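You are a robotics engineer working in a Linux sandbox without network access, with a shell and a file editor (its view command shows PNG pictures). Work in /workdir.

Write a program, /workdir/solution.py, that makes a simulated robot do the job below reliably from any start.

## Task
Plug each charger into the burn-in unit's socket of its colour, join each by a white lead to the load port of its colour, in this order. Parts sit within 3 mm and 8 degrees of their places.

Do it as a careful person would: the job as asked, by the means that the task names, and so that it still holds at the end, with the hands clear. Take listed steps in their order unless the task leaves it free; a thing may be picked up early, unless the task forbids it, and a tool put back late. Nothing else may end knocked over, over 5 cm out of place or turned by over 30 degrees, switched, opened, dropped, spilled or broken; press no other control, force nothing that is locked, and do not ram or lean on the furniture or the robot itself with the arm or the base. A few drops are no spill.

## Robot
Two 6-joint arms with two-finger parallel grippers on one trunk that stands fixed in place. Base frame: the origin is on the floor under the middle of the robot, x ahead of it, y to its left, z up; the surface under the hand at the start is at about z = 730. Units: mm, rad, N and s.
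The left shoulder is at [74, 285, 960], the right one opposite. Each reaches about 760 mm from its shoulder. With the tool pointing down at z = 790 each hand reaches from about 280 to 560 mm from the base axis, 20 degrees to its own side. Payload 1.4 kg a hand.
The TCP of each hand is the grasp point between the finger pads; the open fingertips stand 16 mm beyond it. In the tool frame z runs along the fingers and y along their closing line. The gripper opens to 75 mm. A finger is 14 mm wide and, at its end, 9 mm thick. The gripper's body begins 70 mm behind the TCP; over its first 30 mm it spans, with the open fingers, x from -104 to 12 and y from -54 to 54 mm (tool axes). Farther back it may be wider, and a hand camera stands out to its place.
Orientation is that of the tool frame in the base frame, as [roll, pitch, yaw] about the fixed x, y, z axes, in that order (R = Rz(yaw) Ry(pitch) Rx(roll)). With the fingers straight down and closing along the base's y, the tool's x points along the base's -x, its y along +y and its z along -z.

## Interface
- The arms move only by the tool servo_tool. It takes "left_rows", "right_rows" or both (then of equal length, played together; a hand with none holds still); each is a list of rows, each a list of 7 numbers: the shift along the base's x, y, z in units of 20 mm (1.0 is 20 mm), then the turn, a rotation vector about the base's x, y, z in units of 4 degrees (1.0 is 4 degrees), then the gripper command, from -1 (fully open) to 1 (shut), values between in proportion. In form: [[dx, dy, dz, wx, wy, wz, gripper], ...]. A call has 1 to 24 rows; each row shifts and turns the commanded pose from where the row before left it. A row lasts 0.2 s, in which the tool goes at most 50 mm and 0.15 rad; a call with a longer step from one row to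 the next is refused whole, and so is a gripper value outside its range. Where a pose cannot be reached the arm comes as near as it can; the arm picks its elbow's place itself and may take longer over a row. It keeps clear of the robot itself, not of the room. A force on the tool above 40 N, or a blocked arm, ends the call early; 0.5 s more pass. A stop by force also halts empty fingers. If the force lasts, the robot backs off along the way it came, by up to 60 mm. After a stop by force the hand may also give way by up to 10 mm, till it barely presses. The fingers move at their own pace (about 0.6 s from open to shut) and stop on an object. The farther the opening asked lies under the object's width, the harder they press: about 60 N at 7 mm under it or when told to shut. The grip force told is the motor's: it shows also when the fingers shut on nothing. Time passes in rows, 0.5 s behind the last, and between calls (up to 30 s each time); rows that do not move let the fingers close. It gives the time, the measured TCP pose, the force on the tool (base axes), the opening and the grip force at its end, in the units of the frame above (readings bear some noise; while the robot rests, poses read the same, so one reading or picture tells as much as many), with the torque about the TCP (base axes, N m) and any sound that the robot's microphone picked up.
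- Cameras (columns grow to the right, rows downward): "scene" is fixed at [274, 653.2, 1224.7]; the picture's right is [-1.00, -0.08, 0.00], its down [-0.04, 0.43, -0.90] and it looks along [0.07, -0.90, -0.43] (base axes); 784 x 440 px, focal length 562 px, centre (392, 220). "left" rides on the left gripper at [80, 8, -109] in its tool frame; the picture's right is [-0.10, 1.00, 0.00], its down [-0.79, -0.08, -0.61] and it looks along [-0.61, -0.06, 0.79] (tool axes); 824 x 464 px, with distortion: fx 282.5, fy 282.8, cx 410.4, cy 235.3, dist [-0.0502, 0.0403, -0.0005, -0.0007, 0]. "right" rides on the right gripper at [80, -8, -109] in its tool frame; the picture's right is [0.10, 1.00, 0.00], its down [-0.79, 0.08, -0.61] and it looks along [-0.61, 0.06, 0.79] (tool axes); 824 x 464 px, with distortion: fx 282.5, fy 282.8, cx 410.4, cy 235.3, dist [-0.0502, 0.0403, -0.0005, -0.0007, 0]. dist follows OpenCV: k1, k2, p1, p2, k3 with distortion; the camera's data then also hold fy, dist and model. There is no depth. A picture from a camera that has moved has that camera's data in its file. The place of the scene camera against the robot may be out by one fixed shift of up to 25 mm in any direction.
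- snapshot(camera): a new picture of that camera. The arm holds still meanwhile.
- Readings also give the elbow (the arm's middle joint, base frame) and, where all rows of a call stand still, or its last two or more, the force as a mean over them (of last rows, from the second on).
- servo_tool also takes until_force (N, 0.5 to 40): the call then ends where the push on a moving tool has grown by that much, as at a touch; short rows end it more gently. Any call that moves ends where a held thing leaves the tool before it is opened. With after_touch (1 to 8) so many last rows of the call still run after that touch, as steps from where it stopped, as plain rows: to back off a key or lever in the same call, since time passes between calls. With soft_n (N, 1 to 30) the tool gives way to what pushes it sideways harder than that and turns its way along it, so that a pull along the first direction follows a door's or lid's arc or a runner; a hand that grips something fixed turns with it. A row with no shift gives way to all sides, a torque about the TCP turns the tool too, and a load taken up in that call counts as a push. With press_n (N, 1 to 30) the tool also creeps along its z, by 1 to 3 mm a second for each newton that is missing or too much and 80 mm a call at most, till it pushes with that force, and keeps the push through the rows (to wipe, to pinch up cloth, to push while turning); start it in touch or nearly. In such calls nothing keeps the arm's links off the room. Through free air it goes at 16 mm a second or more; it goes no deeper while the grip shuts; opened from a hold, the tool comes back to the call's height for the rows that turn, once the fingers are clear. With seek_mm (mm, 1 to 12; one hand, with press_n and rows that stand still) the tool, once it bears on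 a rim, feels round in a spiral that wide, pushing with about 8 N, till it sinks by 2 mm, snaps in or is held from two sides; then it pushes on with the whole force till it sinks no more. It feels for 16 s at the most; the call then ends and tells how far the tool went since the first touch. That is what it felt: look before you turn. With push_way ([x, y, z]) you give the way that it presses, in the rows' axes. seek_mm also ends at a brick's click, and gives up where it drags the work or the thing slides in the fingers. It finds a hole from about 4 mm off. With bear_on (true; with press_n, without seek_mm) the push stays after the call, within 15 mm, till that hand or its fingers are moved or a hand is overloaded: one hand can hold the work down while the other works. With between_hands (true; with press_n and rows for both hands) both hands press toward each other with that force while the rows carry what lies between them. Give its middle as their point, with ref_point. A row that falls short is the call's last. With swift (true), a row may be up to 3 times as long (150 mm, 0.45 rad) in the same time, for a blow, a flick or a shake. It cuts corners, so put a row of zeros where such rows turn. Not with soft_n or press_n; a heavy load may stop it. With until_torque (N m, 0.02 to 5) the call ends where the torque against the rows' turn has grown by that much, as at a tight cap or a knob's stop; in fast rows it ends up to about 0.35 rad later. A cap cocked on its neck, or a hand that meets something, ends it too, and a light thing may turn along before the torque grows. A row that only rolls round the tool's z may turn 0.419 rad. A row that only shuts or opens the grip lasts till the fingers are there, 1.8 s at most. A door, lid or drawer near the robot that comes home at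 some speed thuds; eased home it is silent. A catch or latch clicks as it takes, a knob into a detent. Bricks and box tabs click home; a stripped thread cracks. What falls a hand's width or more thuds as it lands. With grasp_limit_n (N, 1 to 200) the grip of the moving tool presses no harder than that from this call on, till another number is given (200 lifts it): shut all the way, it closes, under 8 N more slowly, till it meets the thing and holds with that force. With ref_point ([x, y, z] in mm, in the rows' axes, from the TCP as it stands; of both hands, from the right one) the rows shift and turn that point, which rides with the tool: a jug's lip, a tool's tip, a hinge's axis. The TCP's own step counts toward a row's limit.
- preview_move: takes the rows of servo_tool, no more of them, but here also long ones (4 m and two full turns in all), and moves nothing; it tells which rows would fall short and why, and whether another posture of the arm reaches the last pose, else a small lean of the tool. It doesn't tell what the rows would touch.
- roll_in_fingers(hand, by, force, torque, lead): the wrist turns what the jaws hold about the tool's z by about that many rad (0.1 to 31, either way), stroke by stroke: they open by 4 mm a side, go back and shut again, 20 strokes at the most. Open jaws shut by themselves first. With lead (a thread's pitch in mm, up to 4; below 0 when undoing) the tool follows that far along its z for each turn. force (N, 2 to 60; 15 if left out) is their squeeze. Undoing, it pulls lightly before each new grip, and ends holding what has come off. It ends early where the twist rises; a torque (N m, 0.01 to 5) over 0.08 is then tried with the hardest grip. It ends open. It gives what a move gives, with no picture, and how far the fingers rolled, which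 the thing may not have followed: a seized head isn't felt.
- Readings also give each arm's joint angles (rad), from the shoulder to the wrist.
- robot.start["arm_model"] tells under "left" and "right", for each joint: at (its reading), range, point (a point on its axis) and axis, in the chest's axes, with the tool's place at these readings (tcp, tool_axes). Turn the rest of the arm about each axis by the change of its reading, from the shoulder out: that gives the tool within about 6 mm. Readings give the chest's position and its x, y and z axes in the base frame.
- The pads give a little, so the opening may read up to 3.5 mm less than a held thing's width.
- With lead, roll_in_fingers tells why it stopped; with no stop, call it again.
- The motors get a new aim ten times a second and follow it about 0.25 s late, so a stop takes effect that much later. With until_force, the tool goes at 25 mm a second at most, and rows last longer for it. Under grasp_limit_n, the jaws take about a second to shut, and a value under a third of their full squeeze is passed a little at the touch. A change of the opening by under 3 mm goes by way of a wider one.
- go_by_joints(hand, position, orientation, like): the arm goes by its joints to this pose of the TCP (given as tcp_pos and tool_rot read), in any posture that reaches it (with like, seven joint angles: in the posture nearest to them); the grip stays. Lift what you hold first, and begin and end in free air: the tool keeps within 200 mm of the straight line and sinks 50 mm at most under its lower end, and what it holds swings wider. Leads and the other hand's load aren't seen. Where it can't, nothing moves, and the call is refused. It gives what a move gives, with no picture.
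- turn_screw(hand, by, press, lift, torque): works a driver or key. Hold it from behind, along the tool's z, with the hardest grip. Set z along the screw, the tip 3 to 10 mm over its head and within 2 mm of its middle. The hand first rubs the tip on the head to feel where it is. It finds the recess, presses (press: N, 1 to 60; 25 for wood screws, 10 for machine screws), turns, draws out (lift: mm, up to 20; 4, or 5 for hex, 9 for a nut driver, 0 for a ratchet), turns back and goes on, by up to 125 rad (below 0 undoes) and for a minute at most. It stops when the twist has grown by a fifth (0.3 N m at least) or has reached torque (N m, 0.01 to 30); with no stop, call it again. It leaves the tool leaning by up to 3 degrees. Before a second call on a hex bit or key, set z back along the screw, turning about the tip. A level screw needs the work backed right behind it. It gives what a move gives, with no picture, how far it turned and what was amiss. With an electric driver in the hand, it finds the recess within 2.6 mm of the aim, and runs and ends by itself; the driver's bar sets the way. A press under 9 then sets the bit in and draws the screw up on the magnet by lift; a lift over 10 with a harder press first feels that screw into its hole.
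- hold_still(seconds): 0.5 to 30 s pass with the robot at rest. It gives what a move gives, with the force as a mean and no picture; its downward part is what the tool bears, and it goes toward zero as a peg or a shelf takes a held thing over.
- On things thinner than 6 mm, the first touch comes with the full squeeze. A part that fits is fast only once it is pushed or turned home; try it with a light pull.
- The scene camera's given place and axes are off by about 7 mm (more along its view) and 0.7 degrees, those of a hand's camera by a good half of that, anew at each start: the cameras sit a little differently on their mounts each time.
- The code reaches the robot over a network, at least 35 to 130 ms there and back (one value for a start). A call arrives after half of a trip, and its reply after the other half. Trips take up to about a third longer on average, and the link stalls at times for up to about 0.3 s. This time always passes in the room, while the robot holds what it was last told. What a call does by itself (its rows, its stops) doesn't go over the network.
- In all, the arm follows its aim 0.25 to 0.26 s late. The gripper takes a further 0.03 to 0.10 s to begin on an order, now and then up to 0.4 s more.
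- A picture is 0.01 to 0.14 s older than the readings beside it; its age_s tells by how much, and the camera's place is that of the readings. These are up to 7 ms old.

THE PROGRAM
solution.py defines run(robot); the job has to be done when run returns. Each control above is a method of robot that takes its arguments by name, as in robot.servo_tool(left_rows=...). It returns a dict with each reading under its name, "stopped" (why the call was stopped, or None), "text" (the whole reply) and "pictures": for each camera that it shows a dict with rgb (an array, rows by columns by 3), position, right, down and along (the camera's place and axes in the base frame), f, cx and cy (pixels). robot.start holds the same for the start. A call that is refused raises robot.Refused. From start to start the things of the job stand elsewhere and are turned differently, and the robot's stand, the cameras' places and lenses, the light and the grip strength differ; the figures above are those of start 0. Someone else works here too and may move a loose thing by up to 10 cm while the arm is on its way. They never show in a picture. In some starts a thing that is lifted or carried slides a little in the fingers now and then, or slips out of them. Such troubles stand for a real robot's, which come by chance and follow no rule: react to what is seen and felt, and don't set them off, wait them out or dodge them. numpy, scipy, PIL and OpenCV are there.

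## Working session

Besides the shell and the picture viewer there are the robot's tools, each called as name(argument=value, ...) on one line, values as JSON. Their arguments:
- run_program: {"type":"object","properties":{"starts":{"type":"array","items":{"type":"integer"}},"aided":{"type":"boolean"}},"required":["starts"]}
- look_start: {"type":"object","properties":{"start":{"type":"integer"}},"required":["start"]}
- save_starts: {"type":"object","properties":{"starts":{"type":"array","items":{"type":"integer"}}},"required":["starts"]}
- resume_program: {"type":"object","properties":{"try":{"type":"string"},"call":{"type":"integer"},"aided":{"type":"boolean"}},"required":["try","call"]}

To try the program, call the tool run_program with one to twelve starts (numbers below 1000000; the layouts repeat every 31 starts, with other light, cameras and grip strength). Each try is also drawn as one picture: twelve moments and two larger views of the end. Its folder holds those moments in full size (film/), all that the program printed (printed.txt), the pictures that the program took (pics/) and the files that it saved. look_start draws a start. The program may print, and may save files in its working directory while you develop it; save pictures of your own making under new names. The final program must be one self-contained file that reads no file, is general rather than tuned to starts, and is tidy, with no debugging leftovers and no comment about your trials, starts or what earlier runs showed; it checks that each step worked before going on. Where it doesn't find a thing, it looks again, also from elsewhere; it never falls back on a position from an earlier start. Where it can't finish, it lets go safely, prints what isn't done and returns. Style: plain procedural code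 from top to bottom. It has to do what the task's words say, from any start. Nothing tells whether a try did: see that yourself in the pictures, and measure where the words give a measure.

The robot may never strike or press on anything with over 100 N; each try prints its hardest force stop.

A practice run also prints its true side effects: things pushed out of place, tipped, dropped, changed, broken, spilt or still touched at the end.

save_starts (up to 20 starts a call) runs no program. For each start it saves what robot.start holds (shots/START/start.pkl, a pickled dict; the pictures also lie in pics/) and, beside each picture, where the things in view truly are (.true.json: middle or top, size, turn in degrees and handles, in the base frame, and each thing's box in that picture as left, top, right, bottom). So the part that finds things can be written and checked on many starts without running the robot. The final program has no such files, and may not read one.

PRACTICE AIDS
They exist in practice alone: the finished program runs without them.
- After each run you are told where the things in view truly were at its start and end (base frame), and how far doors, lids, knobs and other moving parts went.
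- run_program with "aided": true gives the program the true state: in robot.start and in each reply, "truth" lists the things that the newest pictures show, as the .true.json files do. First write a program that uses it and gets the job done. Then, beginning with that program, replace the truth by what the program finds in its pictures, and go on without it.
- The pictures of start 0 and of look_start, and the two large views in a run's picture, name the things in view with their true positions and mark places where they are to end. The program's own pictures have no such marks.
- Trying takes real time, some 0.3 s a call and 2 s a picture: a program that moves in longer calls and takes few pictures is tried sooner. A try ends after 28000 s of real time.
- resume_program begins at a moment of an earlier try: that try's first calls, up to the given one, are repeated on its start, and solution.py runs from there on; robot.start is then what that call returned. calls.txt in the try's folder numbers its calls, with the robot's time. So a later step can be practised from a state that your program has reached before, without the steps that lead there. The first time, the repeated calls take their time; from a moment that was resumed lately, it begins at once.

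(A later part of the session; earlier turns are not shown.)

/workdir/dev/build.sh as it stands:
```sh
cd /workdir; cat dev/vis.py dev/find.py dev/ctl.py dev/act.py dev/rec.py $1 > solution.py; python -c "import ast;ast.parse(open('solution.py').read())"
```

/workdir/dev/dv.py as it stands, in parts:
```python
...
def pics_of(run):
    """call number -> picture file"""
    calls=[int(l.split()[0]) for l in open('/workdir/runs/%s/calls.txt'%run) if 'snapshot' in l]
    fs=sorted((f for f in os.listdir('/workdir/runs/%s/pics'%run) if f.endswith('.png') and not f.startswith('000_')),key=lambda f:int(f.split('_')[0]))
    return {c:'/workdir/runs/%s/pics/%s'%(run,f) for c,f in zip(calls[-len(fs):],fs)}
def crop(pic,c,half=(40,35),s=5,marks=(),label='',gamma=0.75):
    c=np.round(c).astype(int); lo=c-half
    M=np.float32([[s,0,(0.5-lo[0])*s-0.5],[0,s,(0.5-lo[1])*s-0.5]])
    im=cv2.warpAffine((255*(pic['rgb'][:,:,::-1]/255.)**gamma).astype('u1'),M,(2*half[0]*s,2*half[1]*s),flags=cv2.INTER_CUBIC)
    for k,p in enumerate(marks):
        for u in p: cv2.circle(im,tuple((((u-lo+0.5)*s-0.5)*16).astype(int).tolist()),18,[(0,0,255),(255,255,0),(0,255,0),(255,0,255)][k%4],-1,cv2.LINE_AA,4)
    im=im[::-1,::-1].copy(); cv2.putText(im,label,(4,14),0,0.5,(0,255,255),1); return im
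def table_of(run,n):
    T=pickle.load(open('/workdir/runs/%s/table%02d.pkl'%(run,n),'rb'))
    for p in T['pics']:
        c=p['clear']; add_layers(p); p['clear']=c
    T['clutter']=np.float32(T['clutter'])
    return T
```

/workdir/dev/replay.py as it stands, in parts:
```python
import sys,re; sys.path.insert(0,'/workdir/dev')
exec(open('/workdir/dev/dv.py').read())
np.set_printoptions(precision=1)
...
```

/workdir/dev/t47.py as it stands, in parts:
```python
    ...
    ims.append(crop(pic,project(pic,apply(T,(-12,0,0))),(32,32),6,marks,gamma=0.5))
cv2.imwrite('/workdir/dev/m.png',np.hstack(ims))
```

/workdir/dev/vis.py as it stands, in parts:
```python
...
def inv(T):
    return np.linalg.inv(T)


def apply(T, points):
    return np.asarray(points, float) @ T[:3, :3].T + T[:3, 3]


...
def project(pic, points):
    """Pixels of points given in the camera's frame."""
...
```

```bash
cd /workdir; cat runs/019_start19/out.txt | grep -v -E "changed by as much|seated\? .* q0\.[0-3]" | cut -c1-170 | head -120
```

```text
4 t=1272 SURVEY ['U0.93 14.4', 'U0.92 6.4']
  table #1 wi(-112,227,-36)77 na(-136,191,-36)84 wi(-156,131,3)95 na(-151,93,3)87 wi(-139,-5,-15)98 na(-150,-42,-16)92 wi(-162,-116,-17)89 na(-174,-156,-16)94 na(-114,-26
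  costs [[3.2, 15.9, 20.0, 20.0, 20.0], [20.0, 20.0, 3.1, 20.0, 20.0], [20.0, 20.0, 20.0, 2.9, 20.0], [20.0, 3.2, 20.0, 20.0, 20.0], [20.0, 20.0, 20.0, 20.0, 4.6]]
PLUG IN narrow None [-114.9 -262.7   -0.3] to -256 right overlap 0 attempt 0
7  pick U0.91 7.8 q0.91 [-115.2 -257.8    4.9    2.5] roll 77 off [  2.4  57.2  16.8 -77.    4.7  -2.5] F [0.9 1.  1.1] 
9  pick U0.86 1.6 q0.85 [-115.3 -258.2    6.3    0.5] roll 80 off [ -0.3  13.7   1.7 -80.9   1.9  -0.4] F [-0.9  0.   1.5] 
11  pick U0.84 1.3 q0.50 [-115.2 -257.9    6.3   -1.2] roll 82 off [  0.5   0.1  -0.4 -83.   -1.9   0.7] F [-6.9  1.   6.8] 
  straddled [-0.5 -0.4 -0.   0.2]
SET ASIDE right narrow None [-114.9 -262.7   -0.3] [-120. -256.    0.] [-18.5   0.  160. ] 0
15  pick U0.94 4.8 q0.73 [-115.5 -257.8    3.4   -0.2] roll 78 off [  2.1  69.7  18.8 -77.6  -0.3  -0.7] F [-0.7 -0.4  1.5] 
17  pick U0.93 5.7 q0.92 [-115.9 -258.7    4.4    2.3] roll 80 off [  2.2  10.1   1.9 -80.1   2.9  -1.8] F [-0.1 -0.8  1.6] 
19  pick U0.92 3.4 q0.91 [-116.5 -258.3    3.5    2.5] roll 79 off [ -0.4   1.1  -0.4 -79.6   4.   -2.4] F [-1.5  0.9  0.4] 
  straddled [ 0.5 -0.6 -1.   0.6]
  gripped 8.9
32 t=1353 SURVEY ['U0.95 14.6', 'U0.93 3.9']
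  table #2 wi(-111,228,-36)83 na(-135,193,-36)89 wi(-155,132,3)92 na(-150,94,2)84 wi(-138,-4,-15)92 na(-150,-45,-16)83 wi(-161,-117,-17)96 na(-174,-153,-17)91
  costs [[13.0, 20.0, 20.0, 20.0], [4.5, 20.0, 20.0, 20.0], [20.0, 20.0, 2.8, 20.0], [20.0, 2.7, 20.0, 20.0], [20.0, 20.0, 20.0, 4.0]]
42 t=1388 SURVEY ['U0.92 8.5', 'U0.93 7.7', 'U0.93 2.9', 'U0.90 7.3', 'U0.96 7.7']
MISSING yellow narrow
MISSING blue wide
MISSING blue narrow
MISSING orange narrow
MISSING orange wide
MISSING purple narrow
  seated? wide U0.92 8.5 q0.77 [ 0.3 -0.1  0.1 -0.  -0.3 -0.2]
  seated? charger U0.92 8.5 q0.88 [-0.3  0.1 -0.  -0.   0.9 -0.8]
  seated? charger U0.92 8.5 q0.90 [-1.9  0.3 -0.3  0.1  1.   0.2]
  seated? charger U0.92 8.5 q0.96 [ 0.  -0.4  0.   0.1  1.6  1.6]
  seated? charger U0.92 8.5 q0.88 [-1.3  0.3 -0.1  0.1  1.5  0.2]
  table #3 wi(-111,228,-36)79 na(-135,193,-36)83 wi(-153,146,-1)62 wi(-154,130,3)91 na(-149,96,1)80 na(-154,88,6)93 wi(-137,5,-20)66 wi(-137,-6,-15)93 na(-148,-35,-19)79 
52 t=1417 SURVEY ['U0.96 15.4', 'U0.98 0.7', 'U0.97 2.9', 'U0.96 1.4', 'U0.95 2.3']
  seated? wide U0.96 15.4 q0.75 [-0.4  0.7 -0.2 -0.  -1.5 -1.3]
  seated? charger U0.96 15.4 q0.92 [-0.2 -0.1 -0.  -0.   0.6 -0.1]
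  seated? charger U0.96 15.4 q0.88 [-0.2  0.2  0.   0.   0.5 -0.5]
  seated? charger U0.96 15.4 q0.95 [ 0.5  0.2  0.  -0.   1.2  0.2]
  seated? charger U0.96 15.4 q0.89 [-0.2 -0.1 -0.1  0.1  0.7  0.5]
  table #4 wi(-110,228,-37)78 na(-134,194,-36)89 wi(-154,133,2)95 na(-150,90,5)93 wi(-138,-1,-15)95 na(-149,-45,-15)88 wi(-161,-116,-17)94 na(-174,-154,-18)92
  costs [[13.5, 20.0, 20.0, 20.0], [20.0, 20.0, 2.4, 20.0], [20.0, 2.3, 20.0, 20.0], [2.9, 20.0, 20.0, 20.0], [20.0, 20.0, 20.0, 3.0]]
62 t=1459 SURVEY ['U0.97 3.5', 'U0.95 2.4', 'U0.97 2.4', 'U0.92 3.1', 'U0.94 3.9']
  seated? wide U0.97 3.5 q0.74 [-0.1  0.8 -0.3 -0.  -1.4 -1.1]
  seated? charger U0.97 3.5 q0.91 [-0.2 -0.1 -0.   0.   0.2 -0.3]
  seated? charger U0.97 3.5 q0.91 [-0.8  0.2 -0.1  0.1  1.1  0.1]
  seated? charger U0.97 3.5 q0.96 [ 0.2  0.3 -0.  -0.   1.2  0.3]
  seated? charger U0.97 3.5 q0.88 [ 0.3 -0.3 -0.   0.   0.7  0.3]
  table #5 wi(-111,228,-36)81 na(-135,193,-36)88 wi(-155,132,3)95 na(-152,90,5)94 wi(-138,-3,-15)92 na(-151,-44,-16)94 wi(-162,-115,-17)92 na(-174,-153,-17)100
  costs [[13.0, 20.0, 20.0, 20.0], [20.0, 20.0, 2.4, 20.0], [20.0, 2.4, 20.0, 20.0], [2.5, 20.0, 20.0, 20.0], [20.0, 20.0, 20.0, 3.3]]
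72 t=1501 SURVEY ['U0.97 4.3', 'U0.95 2.7', 'U0.98 1.8', 'U0.95 2.7', 'U0.96 3.9']
  seated? wide U0.97 4.3 q0.73 [-0.6  0.9 -0.2 -0.1 -1.6 -1.1]
  seated? charger U0.97 4.3 q0.90 [-0.1 -0.1 -0.   0.1  0.2 -0.1]
  seated? charger U0.97 4.3 q0.93 [-0.3  0.1  0.   0.   0.4 -0.4]
  seated? charger U0.97 4.3 q0.95 [ 0.3  0.2 -0.  -0.   1.2  0.1]
  seated? charger U0.97 4.3 q0.90 [-0.3 -0.1 -0.1  0.3  0.5  0.7]
  table #6 wi(-111,228,-35)86 na(-135,193,-35)80 wi(-155,132,3)97 na(-152,91,4)92 wi(-139,-3,-15)92 na(-151,-44,-16)94 wi(-162,-115,-17)96 na(-175,-154,-16)94
  costs [[13.9, 20.0, 20.0, 20.0], [20.0, 20.0, 2.4, 20.0], [2.5, 20.0, 20.0, 20.0], [20.0, 2.5, 20.0, 20.0], [20.0, 20.0, 20.0, 3.4]]
82 t=1544 SURVEY ['U0.97 3.8', 'U0.95 4.5', 'U0.98 1.3', 'U0.92 2.6', 'U0.94 4.7']
  seated? wide U0.97 3.8 q0.75 [-0.5  0.9 -0.2 -0.1 -1.6 -1.1]
  seated? charger U0.97 3.8 q0.92 [-0.3  0.  -0.  -0.   0.2 -0.3]
  seated? charger U0.97 3.8 q0.92 [-0.5  0.1 -0.   0.   0.6 -0.6]
  seated? charger U0.97 3.8 q0.95 [ 0.4  0.3  0.  -0.   1.1  0.3]
  seated? charger U0.97 3.8 q0.92 [-0.3  0.1 -0.1  0.2  0.5  0.7]
  table #7 wi(-111,228,-36)81 na(-135,193,-36)88 wi(-155,132,3)97 na(-151,92,2)93 wi(-138,-3,-15)95 na(-151,-43,-16)91 wi(-162,-115,-17)93 na(-174,-154,-18)93
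  costs [[13.0, 20.0, 20.0, 20.0], [20.0, 20.0, 2.4, 20.0], [20.0, 2.3, 20.0, 20.0], [2.5, 20.0, 20.0, 20.0], [20.0, 20.0, 20.0, 3.3]]
  seated? narrow U0.97 3.8 q0.41 [-0.6 -0.2 -0.   0.  -0.2  0.2]
92 t=1586 SURVEY ['U0.97 5.0', 'U0.97 1.7', 'U0.98 0.3', 'U0.95 3.6', 'U0.93 7.6']
  seated? wide U0.97 5.0 q0.77 [-0.6  0.8 -0.2 -0.1 -1.8 -1.3]
  seated? charger U0.97 5.0 q0.92 [-0.7 -0.  -0.1  0.  -0.1 -0.3]
  seated? charger U0.97 5.0 q0.92 [-0.3  0.1 -0.   0.   0.4 -0.5]
  seated? charger U0.97 5.0 q0.95 [ 0.3  0.3 -0.  -0.   1.1  0.3]
  seated? charger U0.97 5.0 q0.90 [ 0.3 -0.3 -0.   0.1  0.5  0.3]
  table #8 wi(-111,228,-35)84 na(-135,193,-35)78 wi(-155,132,2)98 na(-152,90,4)94 wi(-139,-3,-16)96 na(-151,-43,-17)95 wi(-162,-115,-17)92 na(-175,-154,-16)96
  costs [[13.6, 20.0, 20.0, 20.0], [20.0, 20.0, 2.5, 20.0], [20.0, 2.5, 20.0, 20.0], [2.5, 20.0, 20.0, 20.0], [20.0, 20.0, 20.0, 3.2]]
  seated? narrow U0.97 5.0 q0.41 [-0.5 -0.1 -0.   0.  -0.1  0.2]
102 t=1629 SURVEY ['U0.96 6.4', 'U0.96 4.9', 'U0.98 2.5', 'U0.94 5.0', 'U0.94 3.1']
  seated? wide U0.96 6.4 q0.75 [-0.2  0.9 -0.2 -0.1 -1.5 -1.3]
  seated? charger U0.96 6.4 q0.94 [-0.1 -0.  -0.   0.   0.5 -0.3]
  seated? charger U0.96 6.4 q0.90 [-0.4 -0.  -0.  -0.   0.5 -0.4]
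  seated? charger U0.96 6.4 q0.95 [ 0.3  0.3 -0.  -0.   1.1  0.4]
  seated? charger U0.96 6.4 q0.87 [ 0.2 -0.2 -0.   0.   0.8  0.3]
  table #9 wi(-114,229,-34)96 na(-135,193,-35)87 wi(-155,132,3)94 na(-153,91,4)94 wi(-138,-3,-16)98 na(-150,-41,-16)92 wi(-162,-115,-17)93 na(-175,-153,-18)96
  costs [[13.7, 20.0, 20.0, 20.0], [20.0, 2.7, 20.0, 20.0], [20.0, 20.0, 2.4, 20.0], [3.0, 20.0, 20.0, 20.0], [20.0, 20.0, 20.0, 3.1]]
112 t=1675 SURVEY ['U0.97 5.7', 'U0.97 3.2', 'U0.95 0.4', 'U0.92 3.4', 'U0.96 2.3']
  seated? wide U0.97 5.7 q0.75 [-0.2  1.  -0.3 -0.  -1.2 -1. ]
  seated? charger U0.97 5.7 q0.90 [ 0.  -0.  -0.  -0.   0.5 -0.1]
  seated? charger U0.97 5.7 q0.90 [-0.3  0.2  0.   0.   0.4 -0.5]
  seated? charger U0.97 5.7 q0.96 [ 0.4  0.3 -0.   0.   1.   0.2]
  seated? charger U0.97 5.7 q0.85 [-0.  -0.2 -0.  -0.   0.7  0.4]
  table #10 wi(-112,228,-35)92 na(-135,193,-35)86 wi(-155,132,3)95 na(-153,91,4)96 wi(-138,-1,-16)94 na(-151,-43,-17)92 wi(-163,-115,-17)96 na(-175,-154,-16)96
  costs [[14.1, 20.0, 20.0, 20.0], [2.8, 20.0, 20.0, 20.0], [20.0, 20.0, 2.3, 20.0], [20.0, 2.6, 20.0, 20.0], [20.0, 20.0, 20.0, 3.2]]
122 t=1717 SURVEY ['U0.98 4.8', 'U0.97 5.7', 'U0.99 1.8', 'U0.96 3.2', 'U0.93 5.3']
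  seated? wide U0.98 4.8 q0.75 [-0.3  0.8 -0.2 -0.1 -1.6 -1.3]
  seated? charger U0.98 4.8 q0.93 [-0.5  0.1 -0.   0.   0.2 -0.4]
  seated? charger U0.98 4.8 q0.89 [-0.3  0.1  0.  -0.   0.5 -0.6]
  seated? charger U0.98 4.8 q0.94 [ 0.4  0.2  0.  -0.   1.1  0.3]
  seated? charger U0.98 4.8 q0.91 [-0.1 -0.1 -0.1  0.2  0.6  0.5]
  table #11 wi(-110,228,-34)81 na(-135,193,-36)91 wi(-155,132,3)95 na(-154,90,4)94 wi(-138,-3,-15)98 na(-150,-44,-15)86 wi(-162,-115,-17)93 na(-175,-153,-18)92 na(-114,-2
  costs [[3.7, 14.0, 20.0, 20.0, 20.0], [20.0, 20.0, 2.8, 20.0, 20.0], [20.0, 20.0, 20.0, 2.4, 20.0], [20.0, 2.2, 20.0, 20.0, 20.0], [20.0, 20.0, 20.0, 20.0, 3.0]]
PLUG IN narrow None [-114.4 -275.2  -32.9] to -256 right overlap 0 attempt 9
125  pick U0.93 10.5 q0.40 [-109.6 -267.5    4.3  -38.1] roll 0 off [ 5.7 -5.7 56.7  0.6 -0.5  7.5] F [-0.2 -0.2  1.1] 
127  pick U0.82 1.5 q0.52 [-110.7 -269.6    5.9  -30.1] roll -55 off [  1.4 -15.8   2.3  55.7   1.8  -0.1] F [-0.1 -0.3  0.9] 
129  pick U0.83 0.8 q0.63 [-111.  -270.     5.7  -24. ] roll -73 off [ -0.2 -15.7   5.9  73.8  -4.2  -4.1] F [-0.4 -0.7  1. ] 
131  pick U0.82 1.4 q0.30 [-113.3 -274.     9.1  -28.9] roll 30 off [  0.1   1.4  -6.6 -30.2  -6.3  -2.3] F [-5.8  0.9  6.6] 
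  straddled [ 0.6  0.1  1.6 -0.6]
  gripped 11.6
  search 0.00 0.47 [ 0.3 -0.   2.6 -0.   2.9  0. ]
135  in hand q0.47 U0.92 4.2 [ 0.6  0.  -0.6] -> [ 0.9 -0.   2.6 -0.   2.3  0. ] 11.7  [43.2 22.4]
137   tip U0.72 3.6 [-5.1 -0.8 -2.  -0.2  0.5  1.5] F [-1.5  0.1  1.7]  
139   tip U0.75 3.2 [ 4.9  0.   3.6 -0.2 -1.   1.5] F [-9.6  0.4 -0.3]  
141   tip U0.76 1.6 [ 4.9 -0.5  1.1 -0.1 -0.2  1.1] F [-16.4  -0.3   4.2]  
143   tip U0.75 2.1 [ 4.4 -1.1  1.2 -0.2 -0.4  1.1] F [-21.2   1.4   3.4]  
145   tip U0.75 0.9 [ 4.8 -1.1  1.3 -0.2 -0.6  1.2] F [-20.4   0.4   2.8]  
147   tip U0.75 0.1 [ 5.1 -1.2  1.4 -0.1 -0.7  1.2] F [-23.7   0.8   3.5]  
149   tip U0.76 0.5 [ 4.9 -1.5  1.4 -0.1 -0.7  1.1] F [-24.1   2.3   2.6]  
151   tip U0.75 0.4 [ 4.9 -1.7  1.4 -0.1 -0.7  1.1] F [-22.    1.2   2.6]  
  search 0.43 0.47 [ 0.  -0.  -0.  -0.   0.1  0. ]
155  in hand q0.43 U0.90 8.3 [0.9 2.6 2.3] -> [ 0.9 -0.   2.6 -0.   2.3  0. ] 11.6  [48.9 18.9]
157   tip U0.69 4.7 [-2.  -1.6 -1.7 -0.7 -0.1  1.3] F [-2.2  0.7  0.8]  
159   tip U0.75 2.9 [ 5.1  0.   2.1 -0.7 -1.5  1.3] F [-9.6  0.7  0.5]  
161   tip U0.72 2.2 [ 4.9 -0.3  1.3 -0.4 -0.6  0.6] F [-25.1   1.6  11.1]  
163   tip U0.71 2.1 [ 4.9 -0.6  1.3 -0.5 -0.8  0.4] F [-25.5   1.   10.8]  
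165   tip U0.77 1.6 [ 4.7 -0.9  1.4 -0.5 -1.1  0.3] F [-31.3   1.8   8.7]  
```

```bash
cd /workdir && export OMP_NUM_THREADS=1 OPENBLAS_NUM_THREADS=1; cat runs/019_start19/out.txt | grep -v -E "changed by as much|seated\? .* q0\.[0-3]|  tip U" | cut -c1-150 | tail -n +108 | head -30; ls runs/019_start19/pics | wc -l; cat > dev/t49.py <<'EOF'
exec(open('/workdir/dev/dv.py').read())
run='019_start19'; P=pics_of(run); ks=sorted(P); print(ks[:5])
ims=[]
for c in (19,24,125,127,129,131,135,139):
    k=min(P,key=lambda k:abs(k-c-492)); im=cv2.imread(P[k])[90:330,290:530]; im=cv2.resize((255*(im/255.)**0.8).astype('u1'),None,fx=1.6,fy=1.6,interpolation=cv2.INTER_CUBIC)[::-1,::-1].copy(); cv2.putText(im,str(k-492),(4,14),0,0.5,(0,255,255),1); ims.append(im)
row=[]
for n in (2,4,11):
    T=table_of(run,n)
    for p in T['pics'][-2:]:
        if n==11 and len(row)>=4: break
        row.append(crop(p,project(p,apply(inv(p['camera']),(-118,-270,5))),(48,48),4,label='#%d'%n))
cv2.imwrite('/workdir/dev/m.png',np.vstack([np.hstack(ims[:4]),np.hstack(ims[4:]),np.hstack(row[:4])]))
EOF
python dev/t49.py
```

```text
  search 0.49 0.49 [ 0.  -0.  -0.3 -0.   0.6  0. ]
173  in hand q0.49 U0.92 7.3 [0.9 2.6 2.3] -> [ 0.9 -0.   2.6 -0.   2.3  0. ] 11.6  [49.7 18.2]
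  search 0.48 0.49 [ 0.1  0.  -0.4 -0.   1.   0. ]
191  in hand q0.48 U0.93 9.2 [0.9 2.6 2.3] -> [ 0.9 -0.   2.7 -0.   2.3  0. ] 11.6  [50.1 18.6]
  search 0.45 0.48 [ 0.  -0.  -0.2 -0.   0.6  0. ]
213  in hand q0.45 U0.93 8.7 [0.9 2.7 2.3] -> [ 0.9 -0.   2.7 -0.   2.3  0. ] 11.6  [49.4 18.6]
  seated? narrow U0.86 6.8 q0.75 [-1.9 -0.  -0.3  0.  -0.9  0.1]
  PUSH AGAIN -1.9148191803468932
  seated? narrow U0.82 4.2 q0.82 [-0.3 -0.   0.1 -0.  -0.8 -0.2]
[('yellow', 'charger'), ('orange', 'charger'), ('blue', 'charger'), ('pink', 'charger'), ('purple', 'charger'), ('pink', 'wide'), ('pink', 'narrow')]
END 246 1960.1
220
[494, 496, 499, 501, 503]
```

View /workdir/dev/m.png

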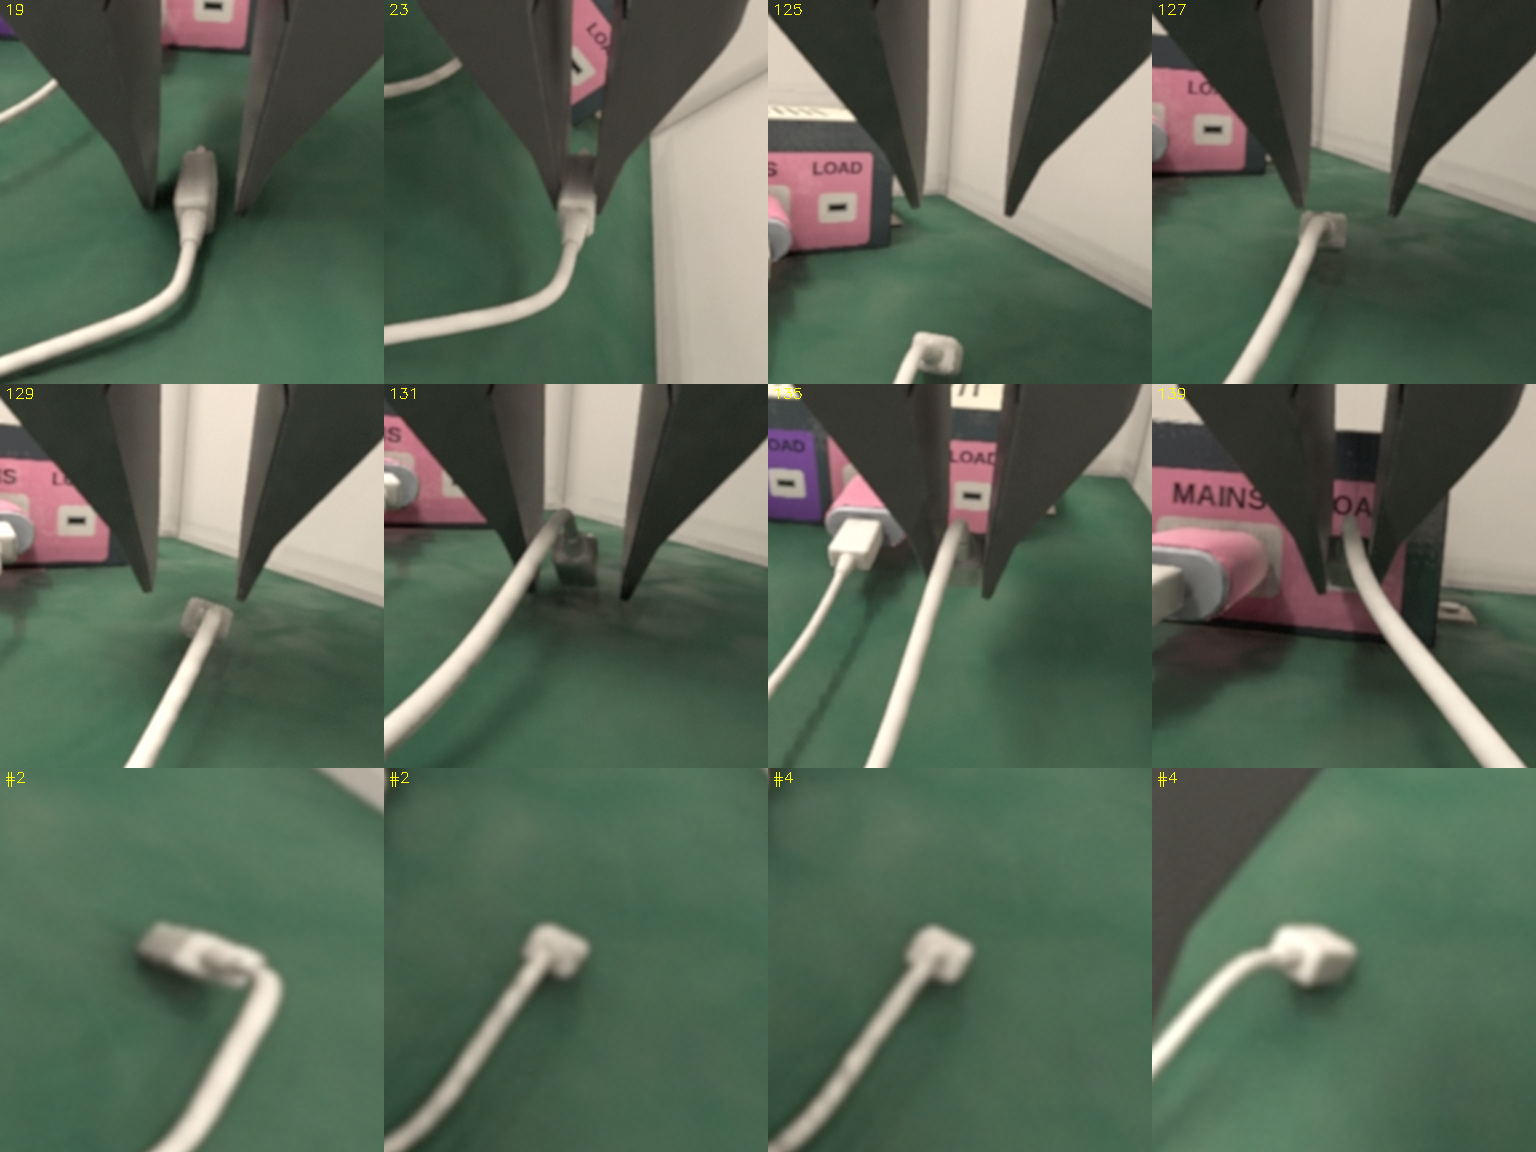

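```bash
cd /workdir && bash dev/build.sh && for f in vis find ctl act; do cp dev/$f.py dev/old/${f}20.py; done; rm -rf runs/017_start{4,7,10,15,16,38}/pics
```

```text
(no output)
```

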